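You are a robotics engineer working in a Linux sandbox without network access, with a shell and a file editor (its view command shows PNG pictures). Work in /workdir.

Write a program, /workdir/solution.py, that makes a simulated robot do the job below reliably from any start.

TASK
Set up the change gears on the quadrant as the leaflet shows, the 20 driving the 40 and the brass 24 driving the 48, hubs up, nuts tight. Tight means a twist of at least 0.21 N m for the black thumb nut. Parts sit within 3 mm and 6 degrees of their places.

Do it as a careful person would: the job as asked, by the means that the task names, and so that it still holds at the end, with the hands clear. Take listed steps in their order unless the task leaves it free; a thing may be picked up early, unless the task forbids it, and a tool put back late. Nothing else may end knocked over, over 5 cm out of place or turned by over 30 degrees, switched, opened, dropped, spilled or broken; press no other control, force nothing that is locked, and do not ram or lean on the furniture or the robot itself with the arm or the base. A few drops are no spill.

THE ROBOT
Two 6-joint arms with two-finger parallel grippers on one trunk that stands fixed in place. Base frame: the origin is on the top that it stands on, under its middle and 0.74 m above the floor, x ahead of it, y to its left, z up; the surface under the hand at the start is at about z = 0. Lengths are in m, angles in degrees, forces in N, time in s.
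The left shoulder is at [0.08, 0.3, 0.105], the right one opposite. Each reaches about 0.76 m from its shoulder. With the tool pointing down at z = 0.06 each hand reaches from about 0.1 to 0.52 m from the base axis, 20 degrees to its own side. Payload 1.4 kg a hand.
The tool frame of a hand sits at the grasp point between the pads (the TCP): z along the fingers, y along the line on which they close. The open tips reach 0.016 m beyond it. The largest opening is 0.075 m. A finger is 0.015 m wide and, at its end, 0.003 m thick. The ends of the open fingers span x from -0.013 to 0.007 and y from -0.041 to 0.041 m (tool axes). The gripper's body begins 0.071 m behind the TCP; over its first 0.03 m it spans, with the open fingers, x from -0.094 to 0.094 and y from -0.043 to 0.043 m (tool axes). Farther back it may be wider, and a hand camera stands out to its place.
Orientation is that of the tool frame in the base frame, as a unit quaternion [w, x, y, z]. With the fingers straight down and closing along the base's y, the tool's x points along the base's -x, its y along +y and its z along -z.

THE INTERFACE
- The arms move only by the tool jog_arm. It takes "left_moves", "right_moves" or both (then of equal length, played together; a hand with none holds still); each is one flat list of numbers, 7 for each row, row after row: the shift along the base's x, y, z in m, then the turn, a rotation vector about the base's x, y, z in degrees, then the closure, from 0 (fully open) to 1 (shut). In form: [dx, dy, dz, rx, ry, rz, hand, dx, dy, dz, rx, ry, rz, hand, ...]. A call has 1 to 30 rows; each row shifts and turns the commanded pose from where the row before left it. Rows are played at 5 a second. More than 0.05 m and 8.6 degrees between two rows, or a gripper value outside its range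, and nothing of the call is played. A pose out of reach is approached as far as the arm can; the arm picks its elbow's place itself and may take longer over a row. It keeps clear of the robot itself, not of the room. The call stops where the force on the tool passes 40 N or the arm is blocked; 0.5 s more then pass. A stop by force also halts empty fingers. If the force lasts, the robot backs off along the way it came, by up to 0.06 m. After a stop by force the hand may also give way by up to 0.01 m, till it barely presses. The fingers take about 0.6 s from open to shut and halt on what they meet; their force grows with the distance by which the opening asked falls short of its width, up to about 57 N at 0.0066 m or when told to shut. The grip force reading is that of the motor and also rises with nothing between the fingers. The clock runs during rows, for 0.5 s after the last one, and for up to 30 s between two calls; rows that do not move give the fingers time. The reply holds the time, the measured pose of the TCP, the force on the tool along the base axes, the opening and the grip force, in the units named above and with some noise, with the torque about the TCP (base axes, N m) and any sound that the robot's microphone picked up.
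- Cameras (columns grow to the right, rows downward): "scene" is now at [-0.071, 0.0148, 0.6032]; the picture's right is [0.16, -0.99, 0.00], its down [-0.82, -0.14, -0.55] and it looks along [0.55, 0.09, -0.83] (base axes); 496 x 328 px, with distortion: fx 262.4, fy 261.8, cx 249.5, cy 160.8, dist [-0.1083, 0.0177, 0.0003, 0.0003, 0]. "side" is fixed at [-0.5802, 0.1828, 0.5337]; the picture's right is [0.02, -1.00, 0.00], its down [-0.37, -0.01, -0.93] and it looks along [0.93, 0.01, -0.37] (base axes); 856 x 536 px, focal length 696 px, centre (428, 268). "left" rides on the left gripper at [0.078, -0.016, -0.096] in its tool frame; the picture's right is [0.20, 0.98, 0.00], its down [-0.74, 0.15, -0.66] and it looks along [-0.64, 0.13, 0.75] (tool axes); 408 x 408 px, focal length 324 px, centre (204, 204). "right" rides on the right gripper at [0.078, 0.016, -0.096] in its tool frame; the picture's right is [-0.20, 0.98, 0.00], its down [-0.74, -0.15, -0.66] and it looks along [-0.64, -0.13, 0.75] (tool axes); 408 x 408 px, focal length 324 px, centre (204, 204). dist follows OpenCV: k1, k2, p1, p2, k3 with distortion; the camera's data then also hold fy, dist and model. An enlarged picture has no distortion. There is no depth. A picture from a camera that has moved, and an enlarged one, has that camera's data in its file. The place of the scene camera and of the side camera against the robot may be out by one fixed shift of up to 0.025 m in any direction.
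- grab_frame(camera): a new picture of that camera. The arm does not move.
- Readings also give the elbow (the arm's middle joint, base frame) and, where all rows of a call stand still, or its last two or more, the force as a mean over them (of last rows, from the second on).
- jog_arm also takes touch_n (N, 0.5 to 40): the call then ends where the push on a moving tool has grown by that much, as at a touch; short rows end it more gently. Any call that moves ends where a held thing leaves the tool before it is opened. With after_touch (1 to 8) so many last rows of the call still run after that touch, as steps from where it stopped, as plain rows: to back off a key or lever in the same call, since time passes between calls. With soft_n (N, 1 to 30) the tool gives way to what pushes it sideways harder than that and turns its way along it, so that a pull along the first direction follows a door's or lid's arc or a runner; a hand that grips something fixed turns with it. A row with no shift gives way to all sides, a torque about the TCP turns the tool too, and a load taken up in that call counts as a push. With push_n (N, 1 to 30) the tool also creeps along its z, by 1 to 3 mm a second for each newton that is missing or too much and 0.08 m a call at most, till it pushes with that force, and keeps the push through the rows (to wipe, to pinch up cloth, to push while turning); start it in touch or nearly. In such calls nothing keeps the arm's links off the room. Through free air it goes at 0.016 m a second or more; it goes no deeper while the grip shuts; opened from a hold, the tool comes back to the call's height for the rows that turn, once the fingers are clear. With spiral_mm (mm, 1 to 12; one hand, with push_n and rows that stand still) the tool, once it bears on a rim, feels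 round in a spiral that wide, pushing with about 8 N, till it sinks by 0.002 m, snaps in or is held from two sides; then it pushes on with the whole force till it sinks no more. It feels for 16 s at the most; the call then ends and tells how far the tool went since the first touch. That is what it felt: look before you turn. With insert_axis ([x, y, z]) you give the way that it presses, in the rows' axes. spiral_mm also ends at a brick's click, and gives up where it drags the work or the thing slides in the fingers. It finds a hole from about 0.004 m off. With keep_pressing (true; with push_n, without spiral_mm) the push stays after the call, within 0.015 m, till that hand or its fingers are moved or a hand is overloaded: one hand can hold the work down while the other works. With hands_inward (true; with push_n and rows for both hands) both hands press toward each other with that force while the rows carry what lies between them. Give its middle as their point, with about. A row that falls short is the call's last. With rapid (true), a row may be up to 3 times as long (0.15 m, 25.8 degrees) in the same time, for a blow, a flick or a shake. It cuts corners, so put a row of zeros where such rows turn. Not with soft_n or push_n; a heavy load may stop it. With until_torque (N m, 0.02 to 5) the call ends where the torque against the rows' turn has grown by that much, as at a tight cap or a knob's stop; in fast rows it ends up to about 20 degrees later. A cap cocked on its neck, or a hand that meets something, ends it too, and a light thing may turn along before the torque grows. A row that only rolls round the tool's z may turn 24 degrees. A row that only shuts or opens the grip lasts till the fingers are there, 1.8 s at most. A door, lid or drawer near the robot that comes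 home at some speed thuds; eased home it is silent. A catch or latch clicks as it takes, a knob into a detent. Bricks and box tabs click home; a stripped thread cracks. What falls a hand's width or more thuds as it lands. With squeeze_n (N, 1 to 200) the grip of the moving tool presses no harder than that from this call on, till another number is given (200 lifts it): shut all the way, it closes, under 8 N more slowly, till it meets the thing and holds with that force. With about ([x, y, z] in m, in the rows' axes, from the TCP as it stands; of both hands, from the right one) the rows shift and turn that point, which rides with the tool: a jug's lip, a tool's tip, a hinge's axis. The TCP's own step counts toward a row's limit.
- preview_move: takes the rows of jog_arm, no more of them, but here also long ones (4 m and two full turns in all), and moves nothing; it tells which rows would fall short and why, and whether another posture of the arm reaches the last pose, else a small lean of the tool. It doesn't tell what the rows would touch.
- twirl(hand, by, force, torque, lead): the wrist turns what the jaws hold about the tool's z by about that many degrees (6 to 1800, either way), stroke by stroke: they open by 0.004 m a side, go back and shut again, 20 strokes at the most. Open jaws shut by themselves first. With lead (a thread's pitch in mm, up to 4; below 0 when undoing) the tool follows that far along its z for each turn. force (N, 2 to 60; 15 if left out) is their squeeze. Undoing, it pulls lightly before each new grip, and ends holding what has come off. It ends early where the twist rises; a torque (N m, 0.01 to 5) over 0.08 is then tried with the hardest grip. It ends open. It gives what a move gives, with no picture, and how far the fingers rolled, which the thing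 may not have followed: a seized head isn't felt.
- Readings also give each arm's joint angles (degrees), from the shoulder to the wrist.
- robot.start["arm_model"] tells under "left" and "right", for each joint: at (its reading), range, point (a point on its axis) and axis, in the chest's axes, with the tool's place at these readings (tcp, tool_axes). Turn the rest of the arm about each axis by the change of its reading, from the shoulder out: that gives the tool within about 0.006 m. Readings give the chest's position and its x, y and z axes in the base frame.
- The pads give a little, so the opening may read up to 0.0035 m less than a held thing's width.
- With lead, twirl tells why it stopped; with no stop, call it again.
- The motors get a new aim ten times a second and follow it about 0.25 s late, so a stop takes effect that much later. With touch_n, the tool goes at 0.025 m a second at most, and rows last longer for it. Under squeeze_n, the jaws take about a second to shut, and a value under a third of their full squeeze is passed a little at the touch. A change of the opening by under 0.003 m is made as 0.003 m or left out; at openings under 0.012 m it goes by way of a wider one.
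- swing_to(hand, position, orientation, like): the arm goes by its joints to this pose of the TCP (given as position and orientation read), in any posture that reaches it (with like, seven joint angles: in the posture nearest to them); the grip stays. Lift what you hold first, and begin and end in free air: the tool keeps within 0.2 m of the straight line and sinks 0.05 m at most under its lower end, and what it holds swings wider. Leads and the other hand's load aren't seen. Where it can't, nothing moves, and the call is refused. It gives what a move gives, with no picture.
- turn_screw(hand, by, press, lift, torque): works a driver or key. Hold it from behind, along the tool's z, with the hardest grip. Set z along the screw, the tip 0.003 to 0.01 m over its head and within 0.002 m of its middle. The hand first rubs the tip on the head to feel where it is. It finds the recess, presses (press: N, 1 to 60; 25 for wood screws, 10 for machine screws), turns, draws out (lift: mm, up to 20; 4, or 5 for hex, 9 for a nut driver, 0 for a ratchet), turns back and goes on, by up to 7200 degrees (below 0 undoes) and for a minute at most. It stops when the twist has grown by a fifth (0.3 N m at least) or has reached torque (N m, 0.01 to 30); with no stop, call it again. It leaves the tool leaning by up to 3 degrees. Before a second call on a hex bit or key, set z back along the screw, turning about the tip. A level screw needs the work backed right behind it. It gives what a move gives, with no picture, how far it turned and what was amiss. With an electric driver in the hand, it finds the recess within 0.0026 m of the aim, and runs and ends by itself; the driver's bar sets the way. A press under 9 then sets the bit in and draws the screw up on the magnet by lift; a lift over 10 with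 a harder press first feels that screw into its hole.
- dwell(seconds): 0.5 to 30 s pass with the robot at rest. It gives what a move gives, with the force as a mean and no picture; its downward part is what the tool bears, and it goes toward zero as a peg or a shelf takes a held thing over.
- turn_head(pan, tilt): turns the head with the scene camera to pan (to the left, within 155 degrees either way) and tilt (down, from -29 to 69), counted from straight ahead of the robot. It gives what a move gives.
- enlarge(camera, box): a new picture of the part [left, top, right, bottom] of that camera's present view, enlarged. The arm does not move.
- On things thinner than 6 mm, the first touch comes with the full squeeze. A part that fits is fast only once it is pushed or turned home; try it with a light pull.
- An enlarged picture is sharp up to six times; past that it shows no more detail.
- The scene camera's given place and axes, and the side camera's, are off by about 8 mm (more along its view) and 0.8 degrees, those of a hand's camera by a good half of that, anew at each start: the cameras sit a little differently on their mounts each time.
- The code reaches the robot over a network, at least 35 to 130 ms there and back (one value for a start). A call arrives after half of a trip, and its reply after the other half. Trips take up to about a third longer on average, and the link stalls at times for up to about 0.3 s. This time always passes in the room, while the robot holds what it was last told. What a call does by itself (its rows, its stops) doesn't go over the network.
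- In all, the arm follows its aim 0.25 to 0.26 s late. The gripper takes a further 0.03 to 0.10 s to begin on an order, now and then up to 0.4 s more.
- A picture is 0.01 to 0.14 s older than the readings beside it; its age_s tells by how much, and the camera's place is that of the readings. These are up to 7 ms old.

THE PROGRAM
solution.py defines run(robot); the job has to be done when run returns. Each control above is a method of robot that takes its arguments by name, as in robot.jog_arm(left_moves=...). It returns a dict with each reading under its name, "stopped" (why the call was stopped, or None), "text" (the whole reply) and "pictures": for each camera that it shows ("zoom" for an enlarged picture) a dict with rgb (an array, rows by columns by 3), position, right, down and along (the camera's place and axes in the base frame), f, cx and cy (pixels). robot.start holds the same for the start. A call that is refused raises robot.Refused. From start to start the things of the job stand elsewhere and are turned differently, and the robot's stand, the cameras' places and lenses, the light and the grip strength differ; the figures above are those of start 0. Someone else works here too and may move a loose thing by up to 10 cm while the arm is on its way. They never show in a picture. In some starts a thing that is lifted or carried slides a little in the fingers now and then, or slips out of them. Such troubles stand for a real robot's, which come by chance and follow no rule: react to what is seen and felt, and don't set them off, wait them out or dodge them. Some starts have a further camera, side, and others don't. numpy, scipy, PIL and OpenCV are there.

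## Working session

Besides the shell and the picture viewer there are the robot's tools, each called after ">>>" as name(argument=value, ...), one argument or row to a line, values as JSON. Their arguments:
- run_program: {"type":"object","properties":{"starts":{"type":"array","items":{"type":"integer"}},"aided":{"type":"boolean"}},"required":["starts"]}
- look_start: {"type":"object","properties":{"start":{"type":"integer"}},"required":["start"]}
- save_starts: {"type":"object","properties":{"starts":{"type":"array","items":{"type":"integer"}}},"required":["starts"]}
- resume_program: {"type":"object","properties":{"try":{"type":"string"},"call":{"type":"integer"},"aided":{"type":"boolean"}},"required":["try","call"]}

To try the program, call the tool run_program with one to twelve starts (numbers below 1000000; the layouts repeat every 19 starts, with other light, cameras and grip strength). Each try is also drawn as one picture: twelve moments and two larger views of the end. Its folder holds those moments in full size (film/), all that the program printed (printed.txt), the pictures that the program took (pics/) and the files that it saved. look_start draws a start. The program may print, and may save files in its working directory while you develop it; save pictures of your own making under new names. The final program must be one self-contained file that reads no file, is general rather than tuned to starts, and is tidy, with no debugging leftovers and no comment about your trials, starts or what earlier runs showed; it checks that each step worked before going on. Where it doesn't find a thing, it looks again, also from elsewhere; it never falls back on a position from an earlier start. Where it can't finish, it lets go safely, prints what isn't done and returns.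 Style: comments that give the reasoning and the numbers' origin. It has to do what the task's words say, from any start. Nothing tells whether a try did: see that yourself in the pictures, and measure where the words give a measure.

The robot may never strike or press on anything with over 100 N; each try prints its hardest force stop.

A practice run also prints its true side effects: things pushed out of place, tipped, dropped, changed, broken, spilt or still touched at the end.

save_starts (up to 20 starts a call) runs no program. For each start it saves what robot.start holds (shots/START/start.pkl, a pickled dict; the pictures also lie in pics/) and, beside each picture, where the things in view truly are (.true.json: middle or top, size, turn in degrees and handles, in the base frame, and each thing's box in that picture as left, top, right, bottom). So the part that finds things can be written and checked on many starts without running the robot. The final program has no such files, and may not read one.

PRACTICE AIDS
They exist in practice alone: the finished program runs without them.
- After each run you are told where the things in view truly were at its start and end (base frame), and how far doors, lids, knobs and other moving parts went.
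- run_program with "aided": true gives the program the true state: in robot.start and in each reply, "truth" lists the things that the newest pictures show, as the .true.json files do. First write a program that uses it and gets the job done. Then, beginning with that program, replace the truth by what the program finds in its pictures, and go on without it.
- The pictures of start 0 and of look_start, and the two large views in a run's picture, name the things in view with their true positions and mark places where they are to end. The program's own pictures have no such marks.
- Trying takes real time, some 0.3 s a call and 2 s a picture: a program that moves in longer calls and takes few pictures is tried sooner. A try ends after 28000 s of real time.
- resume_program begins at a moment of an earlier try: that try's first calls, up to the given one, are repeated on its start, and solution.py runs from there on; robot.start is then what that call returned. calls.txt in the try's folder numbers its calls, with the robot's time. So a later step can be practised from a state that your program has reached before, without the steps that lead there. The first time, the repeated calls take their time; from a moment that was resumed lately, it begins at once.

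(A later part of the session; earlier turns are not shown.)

```bash
cd /workdir; cat src/a_geom.py; cat src/f_bench.py
```

```text
import itertools

import cv2
import numpy as np
from scipy import ndimage
from scipy.optimize import least_squares
from scipy.spatial import cKDTree
from scipy.spatial.transform import Rotation

DEG = np.pi / 180
UP = np.array([0.0, 0.0, 1.0])


class Trouble(Exception):
    """A step did not work and has to be tried afresh."""


# ---------------------------------------------------------------------------
# Poses: 4 x 4 matrices, lengths in mm, angles in radians
# ---------------------------------------------------------------------------

def rot(vector):
    return cv2.Rodrigues(np.array(vector, float))[0]


def rot_log(R):
    return Rotation.from_matrix(R).as_rotvec()


def pose(R=np.eye(3), p=(0, 0, 0)):
    T = np.eye(4)
    T[:3, :3], T[:3, 3] = R, p
    return T


def inv(T):
    return pose(T[:3, :3].T, -T[:3, :3].T @ T[:3, 3])


def upright(p, yaw=0.0):
    return pose(rot(yaw * UP), p)


def yaw_of(T):
    return np.arctan2(T[1, 0], T[0, 0])


def spun(T, yaw):
    """T turned about its own z to that yaw."""
    return T @ upright((0, 0, 0), yaw - yaw_of(T))


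def turn_onto(a, b):
    """The shortest turn that takes the direction a to b."""
    axis = np.cross(a, b)
    sine = np.linalg.norm(axis)
    return np.arctan2(sine, np.dot(a, b)) * (axis / sine if sine > 1e-9 else np.array([1.0, 0, 0]))


def apply(T, points):
    return np.asarray(points, float) @ T[:3, :3].T + T[:3, 3]


def moved(T, shift=(0, 0, 0), turn=(0, 0, 0)):
    """T shifted, and turned about its own origin, both along the outer axes."""
    return pose(rot(turn) @ T[:3, :3], T[:3, 3] + shift)


def offset(A, B):
    """The shift and the turn with which moved() takes A to B."""
    return np.r_[B[:3, 3] - A[:3, 3], rot_log(B[:3, :3] @ A[:3, :3].T)]


def apart(a, b):
    return np.linalg.norm((np.asarray(a) - b)[:2])


def wrap(angle, period=2 * np.pi):
    return (angle + period / 2) % period - period / 2


def hand_axes(yaw, pitch):
    """Tool axes with the fingers closing level, pointing down and by pitch towards yaw."""
    return rot(yaw * UP) @ rot([0, np.pi - pitch, 0])


# ---------------------------------------------------------------------------
# The arm's links, from robot.start["arm_model"] with all joints turned to zero
# ---------------------------------------------------------------------------

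SHOULDER, UPPER_ARM, FOREARM, WRIST = 20.0, 264.0, np.array([-60.0, 0, 245.0]), 74.0
HAND = np.array([44.0, 0, 166.3])
FOREARM_BEND = np.arctan2(FOREARM[0], FOREARM[2])
# The robot's joint ranges, but the elbow stops short of straight, where the arm cannot be steered.
JOINT_LOW = np.radians([-145, -88, 24, -88, -88, -118])
JOINT_HIGH = np.radians([145, 118, 175, 88, 88, 118])


def links(q):
    """Elbow, forearm's end, the wrist's pose and the tool's pose, from the first joint."""
    R = rot(q[0] * UP)
    shoulder = R[:, 0] * SHOULDER
    R = R @ rot([0, q[1], 0])
    elbow = shoulder + R[:, 2] * UPPER_ARM
    R = R @ rot([0, q[2], 0])
    end = elbow + R @ FOREARM
    R = R @ rot([0, q[3], 0])
    wrist = pose(R, end + R[:, 2] * WRIST)
    R = R @ rot([q[4], 0, 0]) @ rot(q[5] * UP)
    return elbow, end, wrist, pose(R, wrist[:3, 3] + R @ HAND)


def joints(T):
    """The inverse of links(). A pose out of reach gives a straight elbow."""
    wrist = T[:3, 3] - T[:3, :3] @ HAND
    heading = np.arctan2(wrist[1], wrist[0])
    M = rot(-heading * UP) @ T[:3, :3]
    pitch = np.arctan2(M[0, 2], M[2, 2]) % (2 * np.pi)
    out = np.hypot(wrist[0], wrist[1]) - SHOULDER - WRIST * np.sin(pitch)
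    up = wrist[2] - WRIST * np.cos(pitch)
    a, b = UPPER_ARM, np.linalg.norm(FOREARM)
    bend = np.arccos(np.clip((out ** 2 + up ** 2 - a * a - b * b) / (2 * a * b), -1, 1))
    shoulder = np.arctan2(out, up) - np.arctan2(b * np.sin(bend), a + b * np.cos(bend))
    elbow = bend - FOREARM_BEND
    return np.array([heading, shoulder, elbow, pitch - shoulder - elbow,
                     -np.arcsin(np.clip(M[1, 2], -1, 1)), np.arctan2(M[1, 0], M[1, 1])])


def joint_margin(q):
    return min((q - JOINT_LOW).min(), (JOINT_HIGH - q).min())


# ---------------------------------------------------------------------------
# The bench: what stands where, and how the arms get about
# ---------------------------------------------------------------------------

STOCK = {GEAR_48: 1, GEAR_40: 1, GEAR_32: 1, GEAR_24: 1, GEAR_20: 1, BUSH: 3, SPACER: 2, NUT: 3, WASHER: 3}
PARKED = {"left": np.radians([85, 0, 80, 80, 0, 0]), "right": np.radians([8, -18, 90, 80, 0, 0])}
# The share of the assembly's edges that a true fit bears out: 0.7 when bare, down to 0.3 with all gears on.
ASSEMBLY_SHARE = 0.27
HEAD_TURNS = [(12, 57), (-25, 62), (45, 57)]  # pan, tilt; the first takes in the whole bench


def given_pose(picture):
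    axes = np.array([picture["right"], picture["down"], picture["along"]])
    return pose(Rotation.from_matrix(axes.T).as_matrix(), 1000 * np.array(picture["position"]))


def around(thing, margin):
    points = np.vstack(thing.hulls())
    return np.vstack([points + margin * step for step in (*np.eye(3), *-np.eye(3))])


class Bench:
    """The world's frame is the base frame as the head sees it, set so that the quadrant stands upright."""

    def __init__(self, robot):
        self.robot = robot
        self.left, self.right = Arm(robot, "left"), Arm(robot, "right")
        self.quadrant = self.table = self.strip = None
        self.head_error = np.eye(4)
        self.furniture, self.loose = [], []
        self.drops = []  # the parts that have fallen, each where it was last
        self.doubted = []  # where a fallen part seemed to lie, but no hand could get at it
        self.stacks = {stud: [] for stud in STUDS}

    def assembly(self):
        return quadrant_things(self.quadrant) + [part for stack in self.stacks.values() for part in stack]

    def robot_things(self, arms):
        """The mast, the arms' feet, and the given arms as posts. The left arm only counts when it is parked."""
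        shift = self.left.errors[6:9] * (1, 1, 0)
        things = [Thing(MAST, upright(shift))] + [Thing(ARM_FOOT, upright(shift + (60, y, 0))) for y in (-300, 300)]
        for arm in arms:
            balls = arm.balls(PARKED["left"] if arm is self.left else arm.q, arm.opening)
            slabs = [(upright((x, y, 0)), 0, 0, r, z - r, z + r) for x, y, z, r in balls if r > 8]
            things.append(Thing(Shape("arm", slabs=slabs), np.eye(4)))
        return things

    def movables(self):
        return self.loose + [self.strip] * bool(self.strip)

    def obstacles(self, arm, without=(), also=(), floor=-np.inf):
        things = self.assembly() + self.furniture + self.movables() + list(also)
        things += self.robot_things([self.right if arm is self.left else self.left])
        return Obstacles([thing for thing in things if thing not in without], floor)

    def on_table(self, place, margin=0.0):
        return cv2.pointPolygonTest(self.table, (float(place[0]), float(place[1])), True) > margin

    def believable(self, thing):
        return sum(apart(thing.middle, place) < 20 for place in self.doubted) < 2

    # -- travelling ---------------------------------------------------------

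    def way_to(self, arm, T, margin):
        """The postures of the first way to T that keeps the margin, else of the clearest that keeps half of it."""
        obstacles = self.obstacles(arm, also=[Thing(LAYER, np.eye(4))])

        def gaps(q):
            return obstacles.gaps(arm.balls(q, arm.opening, arm.held))

        def raised(q, angle):
            return q - np.radians([0, angle, 0, 0, 0, 0])

        def tucked(q):
            return np.r_[q[0], np.radians([-12, 80, 80, 0]), q[5]]

        start, goal = arm.q, arm.posture(T)
        # What an end of the way is close to may stay that close.
        wanted = np.minimum(margin, np.minimum(gaps(start), gaps(goal)) - 1)
        ways = [[], [raised(start, 6), raised(goal, 6)], [raised(start, 14), raised(goal, 14)]]
        ways += [[raised(start, a), *middle, raised(goal, b)]
                 for middle in ([tucked(start), tucked(goal)], [tucked((start + goal) / 2)], [tucked(start)], [tucked(goal)])
                 for a, b in ((8, 8), (0, 8), (8, 0), (0, 0))]
        best = (-np.inf, None)
        for way in ways:
            path = [start, *way, goal]
            spare = min((gaps(a + (b - a) * t) - wanted).min() for a, b in zip(path, path[1:])
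                        for t in np.linspace(0, 1, 2 + int(np.abs(b - a).max() / (2 * DEG))))
            best = max(best, (spare, path[1:]), key=lambda pair: pair[0])
            if spare >= 0:
                break
        return best[1] if best[0] > -margin / 2 else None

    def travel(self, arm, T, margin=14.0):
        if apart(T[:3, 3], arm.tool()[:3, 3]) > 130:
            arm.trim = np.eye(4)
        way = self.way_to(arm, T, margin)
        if not way:
            raise Trouble(f"the {arm.side} arm has no clear way")
        arm.follow(way)

    def park(self, arm):
        """The left arm leaves the head's view. The right one only draws in, as a wall may be beside it."""
        self.travel(arm, arm.tool(PARKED[arm.side]))

    # -- the view from the head ---------------------------------------------

    def head_view(self, pan, tilt):
        self.robot.turn_head(pan=pan, tilt=tilt)
        h, w = self.robot.start["pictures"]["scene"]["rgb"].shape[:2]
        boxes = [(0, 0, w, h)] + [(x, y, x + 0.3 * w, y + 0.3 * h)
                                  for y in np.linspace(0, 0.7 * h, 4) for x in np.linspace(0, 0.7 * w, 4)]
        whole, *tiles = [self.robot.enlarge(camera="scene", box=[int(v) for v in box])["pictures"]["zoom"] for box in boxes]
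        return View(stitch(whole, tiles, 3.2), self.head_error @ given_pose(whole))

    def get_bearings(self):
        """Finds the quadrant, the leaflet, the walls and the parts."""
        # Nothing is known yet, so the left hand rises before it swings aside.
        risen = self.left.q - np.radians([0, 14, 0, 0, 0, 0])
        self.left.follow([risen, np.r_[risen[0], PARKED["left"][1:]], PARKED["left"]])
        for pan, tilt in HEAD_TURNS:
            view = self.head_view(pan, tilt)
            fit = find_quadrant(view)
            if fit and fit.share > 0.4:
                break
        else:
            raise Trouble("the quadrant was not found")
        self.quadrant = upright((*fit.T[:2, 3], COLLAR_Z), yaw_of(fit.T))
        self.head_error = self.quadrant @ inv(fit.T)
        view.T = self.head_error @ view.T
        self.table = find_table(view)
        self.furniture = find_leaflet(view)
        # A wall may rise behind any long edge of the cloth on the far side.
        for a, b in zip(self.table, np.roll(self.table, -1, 0)):
            outwards = np.arctan2(a[0] - b[0], b[1] - a[1])
            if apart(a, b) > 150 and abs(outwards) < 70 * DEG:
                self.furniture.append(Thing(WALL, upright((*a, 0), outwards)))
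        self.take_stock(view)

    def take_stock(self, view, afresh=True):
        """Enters the loose things in view; if afresh, in place of those known so far."""
        solid = self.assembly() + self.robot_things([self.left, self.right] if afresh else [])
        for thing in solid + [thing for thing in self.furniture if thing.shape is LEAFLET]:
            view.cover(thing.hulls())

        def on_cloth(place, give):
            return self.on_table(place, 15 - give) and place[0] < 850

        def on_strip(place, give):
            return self.strip and (np.abs(apply(inv(self.strip.T), place)[:2]) < np.array([60, 10]) + give).all()

        earlier = [thing for thing in self.loose if thing.shape in STOCK]
        if afresh:
            self.loose = []
            self.strip = find_strip(view, on_cloth) or self.strip
        found = [(score + 1, thing) for score, thing in sightings(view, WASHER, on_strip, PEG_SEAT) if score > 0.6]
        for shape in STOCK:
            found += [pair for pair in sightings(view, shape, on_cloth) if pair[0] > 0.55 and shade_fits(view, pair[1])]
        for _, thing in found:
            # An outline does not tell for sure whether a dropped part has landed upright.
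            thing.fallen = (any(drop.shape is thing.shape for drop in self.drops)
                            and all(known.fallen or apart(thing.place, known.place) > 20 for known in earlier))
            thing.surveyed = afresh and not thing.fallen
        found = [thing for _, thing in sorted(found, key=lambda pair: -pair[0])
                 if self.believable(thing) and (thing.place[2] > 0 or not on_strip(thing.place, 15))]
        in_use = self.assembly() + [arm.held for arm in (self.left, self.right) if arm.held]
        # A part that this view does not show is taken to be where it was.
        for thing in found + earlier:
            gaps = [apart(thing.place, known.place) - thing.shape.radius - known.shape.radius for known in self.loose]
            count = sum(known.shape is thing.shape for known in self.loose + in_use)
            if count < STOCK[thing.shape] and min(gaps, default=0) > -6:
                self.loose.append(thing)

    # -- the view from the hands --------------------------------------------

    def viewpoints(self, arm, point, distance, turns, pitches, margin):
        """Clear tool poses from which the camera sees the point from that distance, past the fingers."""
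        # That is 30 degrees from the fingers' direction, in the upper half of the picture.
        spot = arm.mount()[:3, 3] * (1, 0.3, 1) + distance * np.array([-np.sin(30 * DEG), 0, np.cos(30 * DEG)])
        obstacles = self.obstacles(arm, also=[Thing(LAYER, np.eye(4))])
        for turn, pitch in itertools.product(turns, pitches):
            R = hand_axes(arm.heading(point) + turn, pitch * DEG)
            q = arm.posture(pose(R, point - R @ spot))
            if joint_margin(q) > 4 * DEG and obstacles.gaps(arm.balls(q, arm.opening)).min() > margin:
                yield arm.tool(q)

    def sight_assembly(self, arm, shift_doubt, turn_doubt, stud="B", hidden=(), without=None):
        """Fits the quadrant and its parts in the hand's view. Returns the view, the stud's frame and the fit."""
        things = [thing for thing in self.assembly() if thing is not without]
        view = arm.look(np.vstack([around(thing, 6 + 2 * shift_doubt) for thing in things[1:]]))
        for thing in hidden:
            view.cover(thing.hulls())
        T = self.quadrant @ upright(STUDS[stud])
        return view, T, locate(view, things, T, np.repeat([shift_doubt, turn_doubt], 3))

    def calibrate(self, arm):
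        """Learns where the hand truly is, from views of the quadrant in very different postures."""
        middle = self.quadrant[:3, 3] + 20 * UP
        arm.set_fingers(FULL_OPENING)
        good = 0
        for turn, pitches in ((0, (25, 35, 45, 55, 65)), (-35, (25, 40, 55)), (-80, (15, 30)), (-45, (55, 45, 65)),
                              (0, (55, 65, 45)), (45, (55, 45, 65)), (80, (15, 30)), (35, (15, 25, 40))):
            # Until two views are in, the hand may be some centimetres from where it is thought to be.
            margin, doubts = (35, (25, 2.5 * DEG)) if good == 0 else (30, (10, 1.5 * DEG)) if good < 3 else (20, (6, DEG))
            post = next((T for distance in (270, 310, 360) for T in
                         self.viewpoints(arm, middle, distance, [turn * DEG], pitches, margin)), None)
            if post is None:
                continue
            self.travel(arm, post, margin)
            arm.study_fingers()
            view, T, fit = self.sight_assembly(arm, *doubts)
            if fit.share > ASSEMBLY_SHARE:
                arm.learn(T, view, fit)
                good += 1
        if good < 2:
            raise Trouble(f"the {arm.side} hand's camera did not find the quadrant")
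        arm.calibrated = True
        if arm is self.left:  # both arms stand on the same base, so they share the error in its place
            self.right.errors = self.right.expected_errors = np.r_[np.zeros(6), arm.errors[6:9], np.zeros(6)]
```

```bash
cd /workdir; cat src/g_hands.py
```

```text
# ---------------------------------------------------------------------------
# Picking parts up and putting them down
# ---------------------------------------------------------------------------

LIFT = 62.0  # takes a part and the fingers above all loose parts
HOVER = STUD_TOP + 12
# The far parts can only be reached with a hand that leans away, those by the arm's foot with one that leans back.
GRASP_PITCHES = np.radians([8, 16, 25, 35, 44, 50, -16, -25, -35])


def grasp_pose(part, yaw, pitch):
    """The more the hand leans, the nearer the part's axis comes to the lowest corner of the tips."""
    R, middle = hand_axes(yaw, pitch), -2.5 if part.shape is NUT else -1
    x = np.interp(pitch / DEG, [-45, -8, 8, 45], [TIP_BACK, middle, middle, TIP_X])
    height = part.shape.grip_z + ((TIP_X if pitch > 0 else TIP_BACK) - x) * np.sin(pitch)
    return spun(part.T, 0) @ pose(R, UP * height - R @ (x, 0, TIP_Z))


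def side_grasp_pose(part, yaw, pitch):
    """For a toppled part: its waist 5 mm behind the tips, if that keeps them above what it lies on."""
    R = hand_axes(yaw, pitch)
    waist = part.middle if askew(part, pose(R)) else apply(part.T, UP * part.shape.waist[1])
    T = pose(R, waist - R @ (0, 0, TIP_Z - 5))
    return above(T, max(0, part.bottom + 2 - apply(T, FINGER_BACK + FINGER_FRONT)[:, 2].min()))


def askew(part, T):
    """Whether the pads would not lie flat on the part. Such a grasp is only good for getting it out of a corner."""
    return bool(abs(T[:3, 1] @ part.T[:3, 2]) > 0.1)


def opening_for(part, T):
    """Leaves 7 mm on either side of the part."""
    return 14 + (np.ptp(np.vstack(part.hulls()) @ T[:3, 1]) if askew(part, T) else part.width)


def lean(grip):
    """The pitch of a hand that holds a part like grip, when the part is upright."""
    return np.arctan2(-grip[0, 2], -grip[2, 2])


def above(T, height):
    return moved(T, UP * height)


def hook_pose(part, yaw, pitch):
    """The shut tips 4 mm deep in the part's bore, with the hand rolled so that its camera is off the table."""
    R = hand_axes(yaw, pitch) @ rot(100 * DEG * UP)
    return pose(R, part.place + UP * (part.shape.height - 4) - R @ (0, 0, TIP_Z - 2))


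def drawn_back(T, height):
    """Above T, and back along the fingers so far that the camera has the whole part in view."""
    return moved(T, height * (UP - 0.6 * T[:3, 2] * (1, 1, 0) / -T[2, 2]))


def lifted(T, height):
    """Straight above T; but an arm that is stretched out can only rise by drawing back."""
    return drawn_back(T, height) if T[2, 2] > -np.cos(40 * DEG) else above(T, height)


class Hands(Bench):

    def __init__(self, robot):
        super().__init__(robot)
        self.bad_grasps = []  # (arm, tool pose, cost) for grasps that did not work

    def reluctance(self, arm, T):
        """The cost of a grasp for being like those that did not work."""
        misses = [(offset(T, bad), cost) for other, bad, cost in self.bad_grasps if other is arm]
        return sum(cost for miss, cost in misses if np.linalg.norm(miss[:3]) < 25 and np.linalg.norm(miss[3:]) < 18 * DEG)

    def awkwardness(self, arm, poses, obstacles, opening, held=None):
        """0 for poses with ample room in the joints and round the hand, infinite for impossible ones."""
        postures = [arm.posture(T) for T in poses]
        margin = min(joint_margin(q) for q in postures) / DEG
        if margin < 2.5:
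            return np.inf
        balls = np.vstack([arm.balls(q, opening, held) for q in postures])
        bulky = balls[balls[:, 3] > 10]  # all but the fingers, which are meant to come near the table
        gap = min(obstacles.gaps(balls).min(), (bulky[:, 2] - bulky[:, 3]).min())
        if gap < 2 or (balls[:, 2] - balls[:, 3]).min() < -1:
            return np.inf
        return 0.4 * max(0, 7 - margin) + 0.5 * max(0, 12 - gap) + (postures[0][5] / (70 * DEG)) ** 2

    def surroundings(self, arm, part, also=()):
        """The obstacles for picking the part up: everything but itself and what bears it."""
        if part.fallen:
            return self.obstacles(arm, [part], also, part.bottom + 5)
        under = [thing for thing in (self.strip, *self.assembly())
                 if thing and part.place[2] > 10 and apart(thing.place, part.place) < (70 if thing is self.strip else 5)]
        return self.obstacles(arm, [part] + [thing for thing in under if thing.shape is not PLATE], also)

    @staticmethod
    def in_sight(arm, T, part, obstacles):
        """Whether the camera has a free line to the part's top with the tool at T."""
        top = np.r_[part.middle[:2], 2 * part.middle[2] - part.bottom]
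        return obstacles.gaps(np.linspace((*top, 5), (*(T @ arm.mount())[:3, 3], 0), 15)).min() > 0

    @staticmethod
    def ways_to_grip(arm, part):
        """Tool poses with the fingers round the part, each with the cost of its lean."""
        if part.toppled:
            axis = part.T[:3, 2]
            for pitch, turn in itertools.product(GRASP_PITCHES, np.arange(0, 360, 10) * DEG):
                T = side_grasp_pose(part, np.arctan2(axis[1], axis[0]) + turn, pitch)
                # The nearer the hand is to the part's top, the less it has to lean to stand it up.
                cost = (abs(lean(inv(T) @ part.T)) - np.arccos(np.clip(axis[2], -1, 1)) + 50 * DEG) / (4 * DEG)
                if askew(part, T):  # it holds best with the pads nearly along its axis, or on its ends
                    cost = 18 + abs(pitch) / (12 * DEG) + 8 * abs(np.sin(2 * turn))
                if opening_for(part, T) < FULL_OPENING:
                    yield cost, T
            return
        for pitch, turn in itertools.product(GRASP_PITCHES, np.arange(-120, 121, 10) * DEG):
            yaw = arm.heading(part.place) + turn
            T = grasp_pose(part, yaw, pitch)
            cost = abs(pitch) / (12 * DEG) + 2 * (pitch < 0) + 10 * abs(T[2, 1])
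            if part.shape is BUSH:  # more than 37 degrees from the hand's plane, the key meets a pad
                cost += 0.15 * max(0, abs(wrap(yaw - yaw_of(part.T), np.pi)) / DEG - 25) * part.turned
            yield cost, T

    def grasps(self, arm, part, also=()):
        """Costs and tool poses for gripping the part, the cheapest first. also are further things in the way."""
        obstacles, found = self.surroundings(arm, part, also), []
        rim = apply(part.T, circle(part.shape.radius - 1, 0)[::3, :3])
        for cost, T in self.ways_to_grip(arm, part):
            cost += self.reluctance(arm, T) + self.awkwardness(
                arm, [T, lifted(T, 25), lifted(T, LIFT), drawn_back(T, LIFT)], obstacles, opening_for(part, T))
            if cost < np.inf:
                # The part should not scrape along anything as it rises, nor be hidden from the camera beforehand.
                swept = np.vstack([rim + lifted(T, z)[:3, 3] - T[:3, 3] for z in (10, 20, 40)])
                cost += 10 * (obstacles.gaps(np.insert(swept, 3, 0, axis=1)).min() < 0)
                found.append((cost + 7 * (not self.in_sight(arm, drawn_back(T, LIFT), part, obstacles)), T))
        return sorted(found, key=lambda pair: pair[0])

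    # -- finding parts ------------------------------------------------------

    def missing(self):
        known = self.loose + self.assembly() + [arm.held for arm in (self.left, self.right) if arm.held]
        return [shape for shape, count in STOCK.items()
                if shape is not GEAR_32 and sum(thing.shape is shape for thing in known) < count]

    def dropped(self):
        return [shape for shape in self.missing() if any(drop.shape is shape for drop in self.drops)]

    def survey(self, turn):
        """Takes stock from the head. Returns the places where a dropped part that is still missing may lie."""
        self.park(self.left)
        view = self.head_view(*turn)
        self.take_stock(view, afresh=turn == HEAD_TURNS[0])
        for thing in self.movables():
            view.cover(thing.hulls())
        places = []
        for shape in self.dropped():
            for score, thing in fallen_sightings(view, shape, lambda place, give: self.on_table(place, -give)):
                if score > 0.35 and all(apart(thing.middle, place) > 60 for place in places):
                    places.append(thing.middle)
        return places[:3]

    def search_at(self, spots, turns=(0, -75, 75)):
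        """Looks at the spots with the hand until no part is missing."""
        arm = self.left
        for spot, turn in itertools.product(spots, turns):
            post = next(self.viewpoints(arm, spot, 250, [turn * DEG], (0, 8, 16, 25, 35, 45), 18), None)
            if self.missing() and post is not None and self.way_to(arm, post, 20):
                arm.set_fingers(FULL_OPENING)
                self.travel(arm, post, 20)
                self.take_stock(arm.look(), afresh=False)
                for shape in self.dropped():
                    part = Thing(shape, upright(spot))
                    if self.measure_fallen(arm, part, lambda place, give: apart(place, spot) < 130 + give):
                        self.loose.append(part)

    def search_bench(self, hints=()):
        """Looks for the parts that are not accounted for: at the hints, round the quadrant, and all over the table."""
        self.search_at(hints)
        self.search_at(apply(self.quadrant, [(x, y, -20) for x, y in ((30, -50), (0, 0), (-110, -60), (110, 0), (60, -130), (-20, 80))]))
        for turn in HEAD_TURNS[1:]:
            if self.missing():
                self.search_at(self.survey(turn))

    def examine(self, arm, part):
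        """Measures the part from the hand. If it is gone, it is struck off the list."""
        eye = (arm.tool() @ arm.mount())[:3, 3]
        sight = (part.middle - eye) / np.linalg.norm(part.middle - eye)

        def aside(way):
            """The way without its share along the line of sight."""
            return np.cross(sight, np.cross(way, sight))

        def near(place, give):
            return np.linalg.norm(aside(place - part.middle)) < 35 + give and apart(place, part.middle) < 70 + give

        if not part.fallen and self.measure_upright(arm, part, aside) or self.measure_fallen(arm, part, near, [part.T]):
            return
        self.loose.remove(part)
        self.take_stock(arm.look(), afresh=False)
        raise Trouble(f"the {part.shape.name} is not where it was")

    def measure_upright(self, arm, part, aside):
        """Returns whether the part was seen standing about where it should."""
        wide = arm.look()
        for thing in self.assembly():
            wide.cover(thing.hulls())
        found = sightings(wide, part.shape, lambda place, give: np.linalg.norm(aside(place - part.place)) < 18 + give, part.place[2])
        if not found or found[0][0] < 0.3:
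            return False
        near = Thing(part.shape, moved(part.T, aside(found[0][1].place - part.place)))
        view = arm.look(around(near, 7))
        others = [thing for thing in self.assembly() + self.loose if thing is not part]
        for doubt in (3.5, 9):
            fit = locate_part(view, near, (doubt, doubt, doubt, 0.005, 0.005, 0.02), others)
            if fit.share > 0.33:
                self.note_key(view, part, fit)
                if not part.surveyed:
                    part.T[:2, 3] = fit.T[:2, 3]
                arm.true_up(view, pose(p=fit.T[:3, 3]), pose(p=part.place))
                return True
        return False

    def measure_fallen(self, arm, part, wanted, guesses=()):
        """Returns whether the part was seen, lying any way round, at a place where wanted(place, give) holds."""
        wide, shape, tried = arm.look(), part.shape, []
        others = [thing for thing in self.assembly() + self.movables() if thing is not part]
        found = sightings_on_gears(wide, shape, wanted, others) if shape in (WASHER, NUT) else []
        for thing in others + self.robot_things([]) + [thing for thing in self.furniture if thing.shape is LEAFLET]:
            if thing.shape.colour == shape.colour and thing.shape is not PLATE:
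                wide.cover(thing.hulls())
        found += [pair for z in (0, COLLAR_Z) for pair in fallen_sightings(wide, shape, wanted, z)]
        for score, rough in sorted(found, key=lambda pair: -pair[0]):
            pixel = wide.pixels(rough.middle)
            if score < 0.3 or len(tried) == 4 or any(apart(pixel, other) < 25 for other in tried):
                continue
            tried.append(pixel)
            view = arm.look(around(rough, 14))
            fit = locate_tumbled(wide, view, rough, others, guesses)
            seen = fit and Thing(shape, fit.T)
            if seen and self.believable(seen) and all(np.linalg.norm(seen.middle - thing.middle) > 12
                                                      for thing in others if thing.shape is shape):
                # The sagging arm sees things up to 10 mm high. A part that seems higher still is propped up.
                lift = self.obstacles(arm, [part]).top_at(seen.middle) - seen.bottom
                part.T = above(fit.T, lift if -11 < lift < 18 else -seen.bottom * (seen.bottom < 18))
                part.fallen = bool(part.bottom > 1 or part.T[2, 2] < np.cos(6 * DEG))
                part.turned = part.surveyed = False
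                if not part.fallen:
                    part.T = upright(part.place * (1, 1, 0), yaw_of(part.T))
                    self.note_key(view, part, fit)
                arm.true_up(view, pose(p=fit.T[:3, 3]), pose(p=part.place))
                return True
        return False

    def lookouts(self, arm, part, turns):
        """For each turn that has one, a tool pose with a free view of the part."""
        obstacles = self.surroundings(arm, part)
        for turn in turns:
            posts = self.viewpoints(arm, part.middle + 5 * UP, 195, [turn], (0, 10, 20), 10)
            yield from itertools.islice((T for T in posts if self.in_sight(arm, T, part, obstacles)), 1)

    def approach(self, arm, part, T):
        """Takes the tool to T and measures the part: from there, or if it is hidden there, beforehand."""
        post = T
        if not self.in_sight(arm, T, part, self.surroundings(arm, part)):
            turn = wrap(np.arctan2(-T[0, 1], T[1, 1]) - arm.heading(part.place))
            post = next(self.lookouts(arm, part, sorted(np.arange(-105, 106, 15) * DEG, key=lambda a: abs(a - turn))), T)
            part.surveyed = False
        self.travel(arm, post)
        self.examine(arm, part)
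        if post is not T:
            trim = arm.trim
            self.travel(arm, T)
            arm.trim = trim

    @staticmethod
    def note_key(view, part, fit):
        if part.shape in (NUT, WASHER):
            return
        yaw = key_yaw(view, Thing(part.shape, fit.seeming), roughly=True)
        if yaw is not None or part.turned and part.shape.teeth:
            part.T, part.turned = upright(part.place, yaw_of(fit.T) if yaw is None else yaw), True

    # -- gripping -----------------------------------------------------------

    def take(self, arm, part, T, stock):
        """From above the part: grips it with the tool at T, and lifts it. stock is the list that it leaves."""
        shape, rough = part.shape, askew(part, T)
        arm.set_fingers(opening_for(part, T))
        arm.line_to(lifted(T, 25), pace=15)
        arm.settle(lifted(T, 25), 1.5, 2)
        arm.line_to(T, pace=6)
        arm.settle(T, 1.0, 4)
        if not (arm.shut_on(part.width, shape.squeeze) or rough and arm.opening > 8):
            arm.set_fingers(opening_for(part, T))
            arm.line_to(lifted(T, LIFT))
            raise Trouble(f"the fingers did not get hold of the {shape.name}")
        grip = inv(arm.tool()) @ part.T
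        if not rough:  # the flat pads centre the part and set its axis parallel to them
            grip = moved(grip, (0, -grip[1, 3], 0), np.cross(grip[:3, 2], grip[:3, 2] * (1, 0, 1)))
        arm.held = Thing(shape, grip, part.turned)
        arm.held.fallen = rough
        stock.remove(part)
        top = lifted(T, max(LIFT, COLLAR_Z + HOVER - part.bottom if part.bottom > 25 else 0))  # clear of the studs
        arm.line_to(lifted(T, 20), pace=6)
        arm.line_to(top)
        arm.settle(top, 4, 2)
        if not rough:
            self.check_grip(arm)

    def check_grip(self, arm):
        """Measures how the part sits between the fingers; it may have slid."""
        held, fits = arm.held, []
        if arm.grips():
            view = arm.look(around(arm.in_hand(), 6))
            view.T = arm.mount()
            for doubt, tilt, share in ((1.2, 1.5, 0.38), (4, 6, 0.3)):
                fits.append(locate_part(view, held, (doubt, 0.4 * doubt, doubt, 0.4 * DEG, tilt * DEG, 0.7 * DEG)))
                if fits[-1].share > share:
                    held.T = fits[-1].T
                    return
        # In the hand's shadow few edges show. They will do if they bear out that nothing has changed.
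        if not fits or fits[0].share < 0.24:
            raise Trouble(f"the {held.shape.name} is not seen in the hand")
        held.T = fits[0].T

    def let_go(self, arm, rise):
        """Opens the fingers a little and takes them straight up."""
        arm.held = None
        arm.set_fingers(arm.width + 12)
        arm.line_to(above(arm.tool(), rise))

    # -- bringing parts nearer ----------------------------------------------

    def drag(self, part):
        """Draws a part that is too far to be gripped 60 mm nearer, by its bore."""
        arm = self.left
        obstacles = self.obstacles(arm, [part])
        options = []
        for pitch, turn in itertools.product(np.radians([45, 50, 55, 60]), np.radians([0, -10, 10, -20, 20])):
            yaw = arm.heading(part.place) + turn
            way = -60 * np.array([np.cos(yaw), np.sin(yaw), 0])
            T = hook_pose(part, yaw, pitch)
            room = obstacles.gaps(np.array([(*part.place + way * k / 3, part.shape.radius) for k in (1, 2, 3)])).min()
            cost = self.awkwardness(arm, [T, above(T, 12), drawn_back(T, LIFT), moved(T, way)], obstacles, 0)
            options.append((cost + pitch / (10 * DEG) + abs(turn) + max(0, 10 - room), yaw, pitch, way))
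        cost, yaw, pitch, way = min(options, key=lambda option: option[0])
        if cost == np.inf or part.shape is BUSH:  # a bush would topple
            if part.fallen:  # a fresh search will tell whether it is really there
                self.loose.remove(part)
                self.doubted.append(part.middle)
            raise Trouble(f"neither hand can get at the {part.shape.name}")
        arm.set_fingers(0, squeeze_n=10)
        self.travel(arm, drawn_back(hook_pose(part, yaw, pitch), LIFT))
        self.examine(arm, part)
        T = hook_pose(part, yaw, pitch)
        arm.line_to(above(T, 12))
        arm.settle(above(T, 12), 1.5, 3)
        arm.press_down(16)
        # Aiming low keeps the soft arm bearing on the bore's rim with a few newtons.
        arm.line_to(moved(arm.tool(), -15 * UP), moved(arm.tool(), way - 15 * UP), pace=4)
        part.T, part.surveyed = moved(part.T, (arm.tool()[:3, 3] - T[:3, 3]) * (1, 1, 0)), False
        arm.line_to(drawn_back(arm.tool(), LIFT))

    def free_spots(self, arm, key, pitch):
        """Costs and poses for the held part, on free cloth where the left hand can grip it from any side."""
        shape, origin, found = arm.held.shape, arm.in_hand().place, []
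        rest = Thing(shape, resting(shape, rot_log(hand_axes(0, pitch) @ arm.held.T[:3, :3])))
        obstacles = self.obstacles(arm)
        crowd = Obstacles(self.finished() + self.furniture + self.movables() + self.robot_things([]))
        for radius, heading in itertools.product(range(230, 411, 20), np.arange(-80, 60, 5) * DEG):
            spot = self.left.origin * (1, 1, 0) + radius * np.array([np.cos(heading), np.sin(heading), 0])
            room = crowd.gaps(np.array([[*spot, shape.radius + 20 * rest.toppled]])).min()
            # Nearer to the robot's front than 200 mm, its guard stops some hand poses.
            if room > 18 and spot[0] > 200 and self.on_table(spot, shape.radius + 40):
                found.append((0.1 * max(0, 50 - room) + apart(spot, origin) / 150 + ((radius - 320) / 80) ** 2, spot))
        options = []
        for cost, spot in sorted(found, key=lambda pair: pair[0]):
            for turn in np.arange(-120, 121, 20) * DEG:
                P = upright(spot, arm.heading(spot) + turn) @ rest.T
                T = P @ inv(arm.held.T)
                extra = self.awkwardness(arm, [T, above(T, 25), above(T, LIFT)], obstacles, arm.width + 12)
                if rest.toppled:  # with its top towards the arm, it can be stood up next time
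                    extra += 2 * abs(wrap(np.arctan2(-P[1, 2], -P[0, 2]) - self.left.heading(spot)))
                elif key is not None:
                    extra += 2 * abs(wrap(yaw_of(P) - key))
                if extra < np.inf:
                    options.append((cost + extra, P))
            if len(options) > 60:
                break
        return sorted(options, key=lambda pair: pair[0])

    def put_down(self, arm, key=None):
        """Puts the held part on a free spot, as upright as the hand can. Returns it."""
        held, upright_pitch = arm.held, lean(arm.held.T)
        # From up to 24 degrees, every part rights itself. Else it is laid on its side, or just put somewhere.
        tilts = np.copysign(np.radians([0, 12, 24, 90, 100, 110]), upright_pitch)
        for pitch in [*(upright_pitch - tilts)] * (not held.fallen) + [16 * DEG]:
            spots = -48 * DEG < pitch < 56 * DEG and self.free_spots(arm, key, pitch)
            if spots:
                break
        else:
            raise Trouble(f"there is no free spot for the {held.shape.name}")
        spot = spots[0][1]
        self.travel(arm, above(spot @ inv(held.T), LIFT))
        try:
            if not held.fallen:
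                self.check_grip(arm)
        except Trouble:  # a part that cannot be seen is still set down by touch
            held.fallen = True
            if not arm.grips():
                raise
        T = spot @ inv(held.T)
        arm.line_to(above(T, LIFT - 6))
        arm.settle(above(T, LIFT - 6), 3, 2)
        arm.line_to(above(T, 45))
        if arm.press_down(45 + 12) > 12 + 7 and not held.fallen:
            arm.line_to(above(T, LIFT))
            self.loose.append(Thing(UNKNOWN, upright(spot[:3, 3] * (1, 1, 0))))
            held.fallen = True
            raise Trouble("something is in the way on the table")
        part = arm.in_hand()
        part.T = above(part.T, -part.bottom) if part.toppled else upright(part.place * (1, 1, 0), yaw_of(part.T))
        part.fallen = held.fallen or pitch != upright_pitch
        self.loose.append(part)
        self.let_go(arm, LIFT)
        return part
```

```bash
cd /workdir; sed -n 1,260p src/h_job.py
```

```text
# ---------------------------------------------------------------------------
# The job
# ---------------------------------------------------------------------------

# The leaflet's steps 2 to 8. Stud A is 60 mm from the middle stud B (20 + 40 teeth), and C 72 mm (24 + 48).
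STEPS = ([(BUSH, stud) for stud in "ABC"]
         + [(GEAR_20, "A"), (SPACER, "C"), (GEAR_40, "B"), (SPACER, "A"), (GEAR_24, "B"), (GEAR_48, "C")]
         + [(WASHER, stud) for stud in "ABC"] + [(NUT, stud) for stud in "ABC"])
SEATS = [0.0, 4.0, 24.0, 44.0, 49.0]  # heights above the collar, from the bush up to the nut
DRIVERS = {GEAR_40: GEAR_20, GEAR_48: GEAR_24}
SEATED = 2.5  # a picture gives a part's height to about 1 mm
THREAD_PITCH = 1.25  # M8
TIGHT = 0.21  # N m
NUT_OPENING = 46.0  # leaves 9 mm on either side while the hand swings back round a nut
ATTEMPTS = 15
PATIENCE = 2400  # seconds for one step: enough to search the whole bench twice


class Job(Hands):

    def __init__(self, robot):
        super().__init__(robot)
        self.done = 0  # how many of the steps are finished
        self.keys_seen = set()  # the studs on which the bush's key has been measured
        self.idle_twists = []  # what the wrist's friction alone reads as, from strokes on a free nut

    def stud_pose(self, stud, height, yaw):
        return upright(apply(self.quadrant, STUDS[stud]) + UP * height, yaw)

    def finished(self):
        """The assembly as it will be."""
        return quadrant_things(self.quadrant) + [
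            Thing(shape, self.stud_pose(stud, SEATS[level], 0))
            for stud in STUDS for level, shape in enumerate(shape for shape, at in STEPS if at == stud)]

    def key(self, shape, stud):
        """The yaw that the part needs on the stud, or None if any will do."""
        if shape is BUSH:  # its key has to face the robot, or the hand's camera could not measure it later
            return self.left.heading(apply(self.quadrant, STUDS[stud])) + np.pi
        return None if shape in (WASHER, NUT) else yaw_of(self.stacks[stud][0].T)

    def neighbours(self, stud):
        """The obstacles for work on a stud: everything but itself and its parts."""
        own = apply(self.quadrant, STUDS[stud])
        return self.obstacles(self.left, [t for t in self.assembly() if t.shape is not PLATE and apart(t.place, own) < 5])

    def sweep(self, grip, stud, height):
        """A nut's yaws along the widest clockwise stroke that the hand can make when it holds it like grip."""
        arm, hand, obstacles = self.left, inv(grip), self.neighbours(stud)
        place = self.stud_pose(stud, height, 0)[:3, 3]
        yaws = arm.heading(place) - np.arctan2(-hand[0, 1], hand[1, 1]) + np.arange(91, -92, -7) * DEG
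        costs = [self.awkwardness(arm, [upright(place, yaw) @ hand], obstacles, NUT_OPENING) for yaw in yaws]
        return yaws[largest_patch(np.isfinite(costs))]

    def seating(self, held, stud):
        """The cost and the yaw of the best way to put the held part on the stud."""
        arm, key = self.left, self.key(held.shape, stud)
        if held.shape is NUT:  # far from the middle of the pads, a nut rolls out of them when it is turned
            yaws = self.sweep(held.T, stud, HOVER)
            return (6 - len(yaws) / 4.5, yaws[0]) if len(yaws) > 12 and abs(lean(held.T)) < 21 * DEG else (np.inf, 0.0)
        obstacles, options = self.neighbours(stud), []
        leeway = 180 if key is None or not held.turned else 75 if held.shape is BUSH else 0
        for turn in np.arange(-leeway, leeway + 1, 15) * DEG:
            yaw = (key or 0.0) + turn
            poses = [self.stud_pose(stud, z, yaw) @ inv(held.T) for z in (SEATS[len(self.stacks[stud])], HOVER)]
            cost = self.awkwardness(arm, poses, obstacles, held.shape.width + 12)
            options.append((cost + turn ** 2 * held.turned, yaw))
        return min(options)

    def plan(self, part, stud, inertia=0.0):
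        """The arm and the grasp for the part, and whether it can go on the stud from that grasp.

        inertia is the cost of turning the hand by a radian from where it is.
        """
        def grasps_of(arm):
            return sorted([(cost + inertia * np.linalg.norm(offset(arm.tool(), T)[3:]), T)
                           for cost, T in self.grasps(arm, part)], key=lambda pair: pair[0])

        grasps = grasps_of(self.left)
        best = (np.inf, None)
        for cost, T in grasps:
            if stud and not part.fallen and cost < best[0] and 0 < lean(inv(T) @ part.T) < 27 * DEG:
                cost += self.seating(Thing(part.shape, inv(T) @ part.T, part.turned), stud)[0]
                best = min(best, (cost, T), key=lambda pair: pair[0])
        if best[0] < (np.inf if part.relays > 1 else 9 + inertia):
            return self.left, best[1], True
        options = [(cost, self.left, T) for cost, T in grasps[:1]]
        if not options or options[0][0] > 7 + inertia:
            options += [(cost + 3, self.right, T) for cost, T in grasps_of(self.right)[:1]]
        return (*min(options, key=lambda option: option[0], default=(0, None, None))[1:], False)

    def pick(self, part, stud):
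        """Picks the part up, for the stud if it can. Returns the arm, and whether it could."""
        arm, T, direct = self.plan(part, stud)
        if arm is None:
            self.drag(part)
            arm, T, direct = self.plan(part, stud)
        if arm is None:
            raise Trouble(f"the {part.shape.name} is still out of reach")
        if arm is self.right:
            self.park(self.left)
            if not arm.calibrated:
                self.calibrate(arm)
        keyed = stud and self.key(part.shape, stud) is not None
        try:
            for looks in range(5):
                arm.set_fingers(opening_for(part, T))
                self.approach(arm, part, drawn_back(T, LIFT))
                if keyed and looks == 0 and not part.fallen and (direct or part.shape is BUSH):
                    self.find_key(arm, part)
                    stud = stud if part.turned else None
                T, direct = self.vetted_plan(arm, part, stud, 1 + 2 * looks)
                miss = offset(arm.tool(), drawn_back(T, LIFT))
                if np.linalg.norm(miss[:3]) < 20 and np.linalg.norm(miss[3:]) < 13 * DEG:
                    self.take(arm, part, T, self.loose)
                    return arm, direct and (part.turned or not keyed)
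            raise Trouble(f"no steady grasp was found for the {part.shape.name}")
        except Trouble:
            self.bad_grasps.append((arm, T, 2.0))
            raise

    def vetted_plan(self, arm, part, stud, inertia):
        """The plan for an arm that is over the part, among the grasps that the robot's guard allows."""
        while True:
            planned, T, direct = self.plan(part, stud, inertia)
            if planned is not arm:
                raise Trouble(f"the {part.shape.name} needs the other hand")
            if not arm.guarded(drawn_back(T, LIFT), T):
                return T, direct
            self.bad_grasps.append((arm, T, np.inf))

    def find_key(self, arm, part):
        """Looks from other sides until the key or keyway is known."""
        turns = np.radians([105, -105, 60, -60, 0] if part.shape is BUSH else [60, -60, 0, 105, -105])
        for post in self.lookouts(arm, part, turns):
            if not part.turned:
                self.travel(arm, post)
                self.examine(arm, part)

    def relay(self, arm, part, key=None):
        """Stands the held part nearer and turned towards key; or turned round, if its own key was not seen."""
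        if key is not None and not part.turned:
            key = yaw_of(part.T) + np.pi
        self.put_down(arm, key).relays = part.relays + 1
        if arm is self.right:
            self.park(arm)

    def fetch(self, shape, stud):
        """Ends with such a part in the left hand, held so that it can go on the stud."""
        while True:
            parts = [part for part in self.loose if part.shape is shape]
            if not parts:
                raise Trouble(f"no {shape.name} was found")
            part = min(parts, key=lambda part: (not part.fallen, -part.relays, apart(part.place, self.quadrant[:3, 3])))
            if part.relays > 6:
                raise Trouble(f"the {shape.name} cannot be turned the right way")
            arm, direct = self.pick(part, stud)
            if direct:
                return
            self.relay(arm, part, self.key(shape, stud))

    # -- looking at the assembly --------------------------------------------

    def inspect(self, stud):
        """Measures the stud's key and its last part.

        Returns by how much that part is above its seat, or None if it is not on the stud.
        """
        arm, stack = self.left, self.stacks[stud]
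        bush, part, seat = stack[0], stack[-1], SEATS[len(stack) - 1]
        arm.set_fingers(FULL_OPENING)
        # The camera is behind the hand, so it faces the key when the hand points the opposite way.
        facing = wrap(yaw_of(bush.T) + np.pi - arm.heading(bush.place)) if len(stack) < 3 else 0.0
        turns = sorted(np.arange(-105, 106, 35) * DEG, key=lambda turn: abs(wrap(turn - facing)) + 0.3 * abs(turn))
        excess, clear_views = None, 0
        for heights in ([part.place[2] - COLLAR_Z], np.arange(seat, STUD_TOP, 10)):
            guesses = [Thing(part.shape, self.stud_pose(stud, height, yaw_of(part.T))) for height in heights]
            for turn in turns[:1] + turns[2::2] + turns[1::2]:
                view = self.close_up(stud, turn, guesses)
                if view is None:
                    continue
                clear_views += 1
                others = [thing for thing in self.assembly() if thing is not part]
                fit = max([locate_part(view, guess, (0.6, 0.6, 5, 0.01, 0.01, 0.02), others) for guess in guesses],
                          key=lambda fit: fit.share)
                if fit.share > 0.3 and fit.T[2, 3] > COLLAR_Z + seat - 4:  # it cannot be below its seat
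                    excess = fit.T[2, 3] - COLLAR_Z - seat
                    yaw = yaw_of((fit if part.shape.teeth else part).T)
                    part.T = self.stud_pose(stud, seat + excess * (excess > SEATED), yaw)
                    part.turned = bool(part.shape.teeth)
                    if len(stack) > 2 or self.measure_key(view, stud):
                        return excess
            if excess is not None:  # the key was not seen, so it is taken to be where it last was
                return excess
        if clear_views < 4:
            raise Trouble(f"stud {stud} could not be made out")
        return None

    def close_up(self, stud, turn, guesses):
        """An enlarged view of the stud and the guesses for its last part, trued up on the rest of the assembly."""
        arm, stack = self.left, self.stacks[stud]
        post = next(self.viewpoints(arm, stack[0].place + 28 * UP, 205, [turn], (20, 12, 30), 12), None)
        if post is None:
            return None
        self.travel(arm, post)
        view, T, fit = self.sight_assembly(arm, 3, 0.7 * DEG, stud, guesses, without=stack[-1])
        if fit.share < ASSEMBLY_SHARE:
            return None
        arm.true_up(view, fit.T, T)
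        return arm.look(np.vstack([around(thing, 5) for thing in (stack[0], *guesses)]))

    def measure_key(self, view, stud):
        """Returns whether the view shows the key of the stud's bush."""
        bush, *rest = self.stacks[stud]
        others = [thing for thing in self.assembly() if thing is not bush]
        fit = locate_part(view, bush, (0.5, 0.5, 0.5, 0.005, 0.005, 0.02), others)
        yaw = key_yaw(view, Thing(BUSH, fit.seeming), rest)
        if yaw is not None:
            bush.T = upright(bush.place, yaw)
            self.keys_seen.add(stud)
        return yaw is not None

    def share_in_view(self, arm, T):
        """How much of the assembly the camera would see past the held part with the tool at T."""
        view = View(self.robot.start["pictures"][arm.side], T @ arm.mount())
        view.cover([apply(T, hull) for hull in arm.finger_hulls()] + arm.in_hand(T).hulls())
        return view.shows(view.pixels(visible_edges(self.assembly(), view.eye)[:, :3])).mean()

    def take_aim(self, arm, stud, T):
        """Brings the tool to T, and trues the arm up on the stud while it bears its load."""
        obstacles = self.obstacles(arm)
        stops = [T]
        if self.share_in_view(arm, T) < 0.3:  # a large gear hides the quadrant, so it stops beside it first
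            beside = [moved(T, np.cross(T[:3, 1], UP) * x + T[:3, 1] * y) for x in (0, -40, 40) for y in (-110, -80, 80, 110)]
            beside = [P for P in beside if self.awkwardness(arm, [P], obstacles, arm.opening, arm.held) < 5]
            stops = sorted(beside, key=lambda P: -self.share_in_view(arm, P))[:1] + stops
        doubts, seen = (3.5, 0.8 * DEG), False
        arm.trim = np.eye(4)
        for stop in stops:
            self.travel(arm, stop)
            arm.settle(stop, 3, 2)
            self.check_grip(arm)
            view, frame, fit = self.sight_assembly(arm, *doubts, stud, [arm.in_hand()])
            if fit.share > ASSEMBLY_SHARE:
                arm.true_up(view, fit.T, frame)
                doubts, seen = (1.0, 0.2 * DEG), True
        if not seen:
            raise Trouble(f"stud {stud} was not seen from the hand")

    # -- mounting -----------------------------------------------------------

    def meshing_yaw(self, shape, stud, yaw):
        """The yaw nearest to the given one at which a gap of the gear faces a tooth of its driver."""
        driver = next(thing for thing in self.assembly() if thing.shape is DRIVERS[shape])
        line = np.arctan2(*(self.stud_pose(stud, 0, 0)[:3, 3] - driver.place)[1::-1])
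        phase = driver.shape.teeth * (yaw_of(driver.T) - line) + shape.teeth * (yaw - line - np.pi) - np.pi
        return yaw - wrap(phase) / shape.teeth

    def held_height(self):
        return self.left.in_hand().place[2] - COLLAR_Z
```

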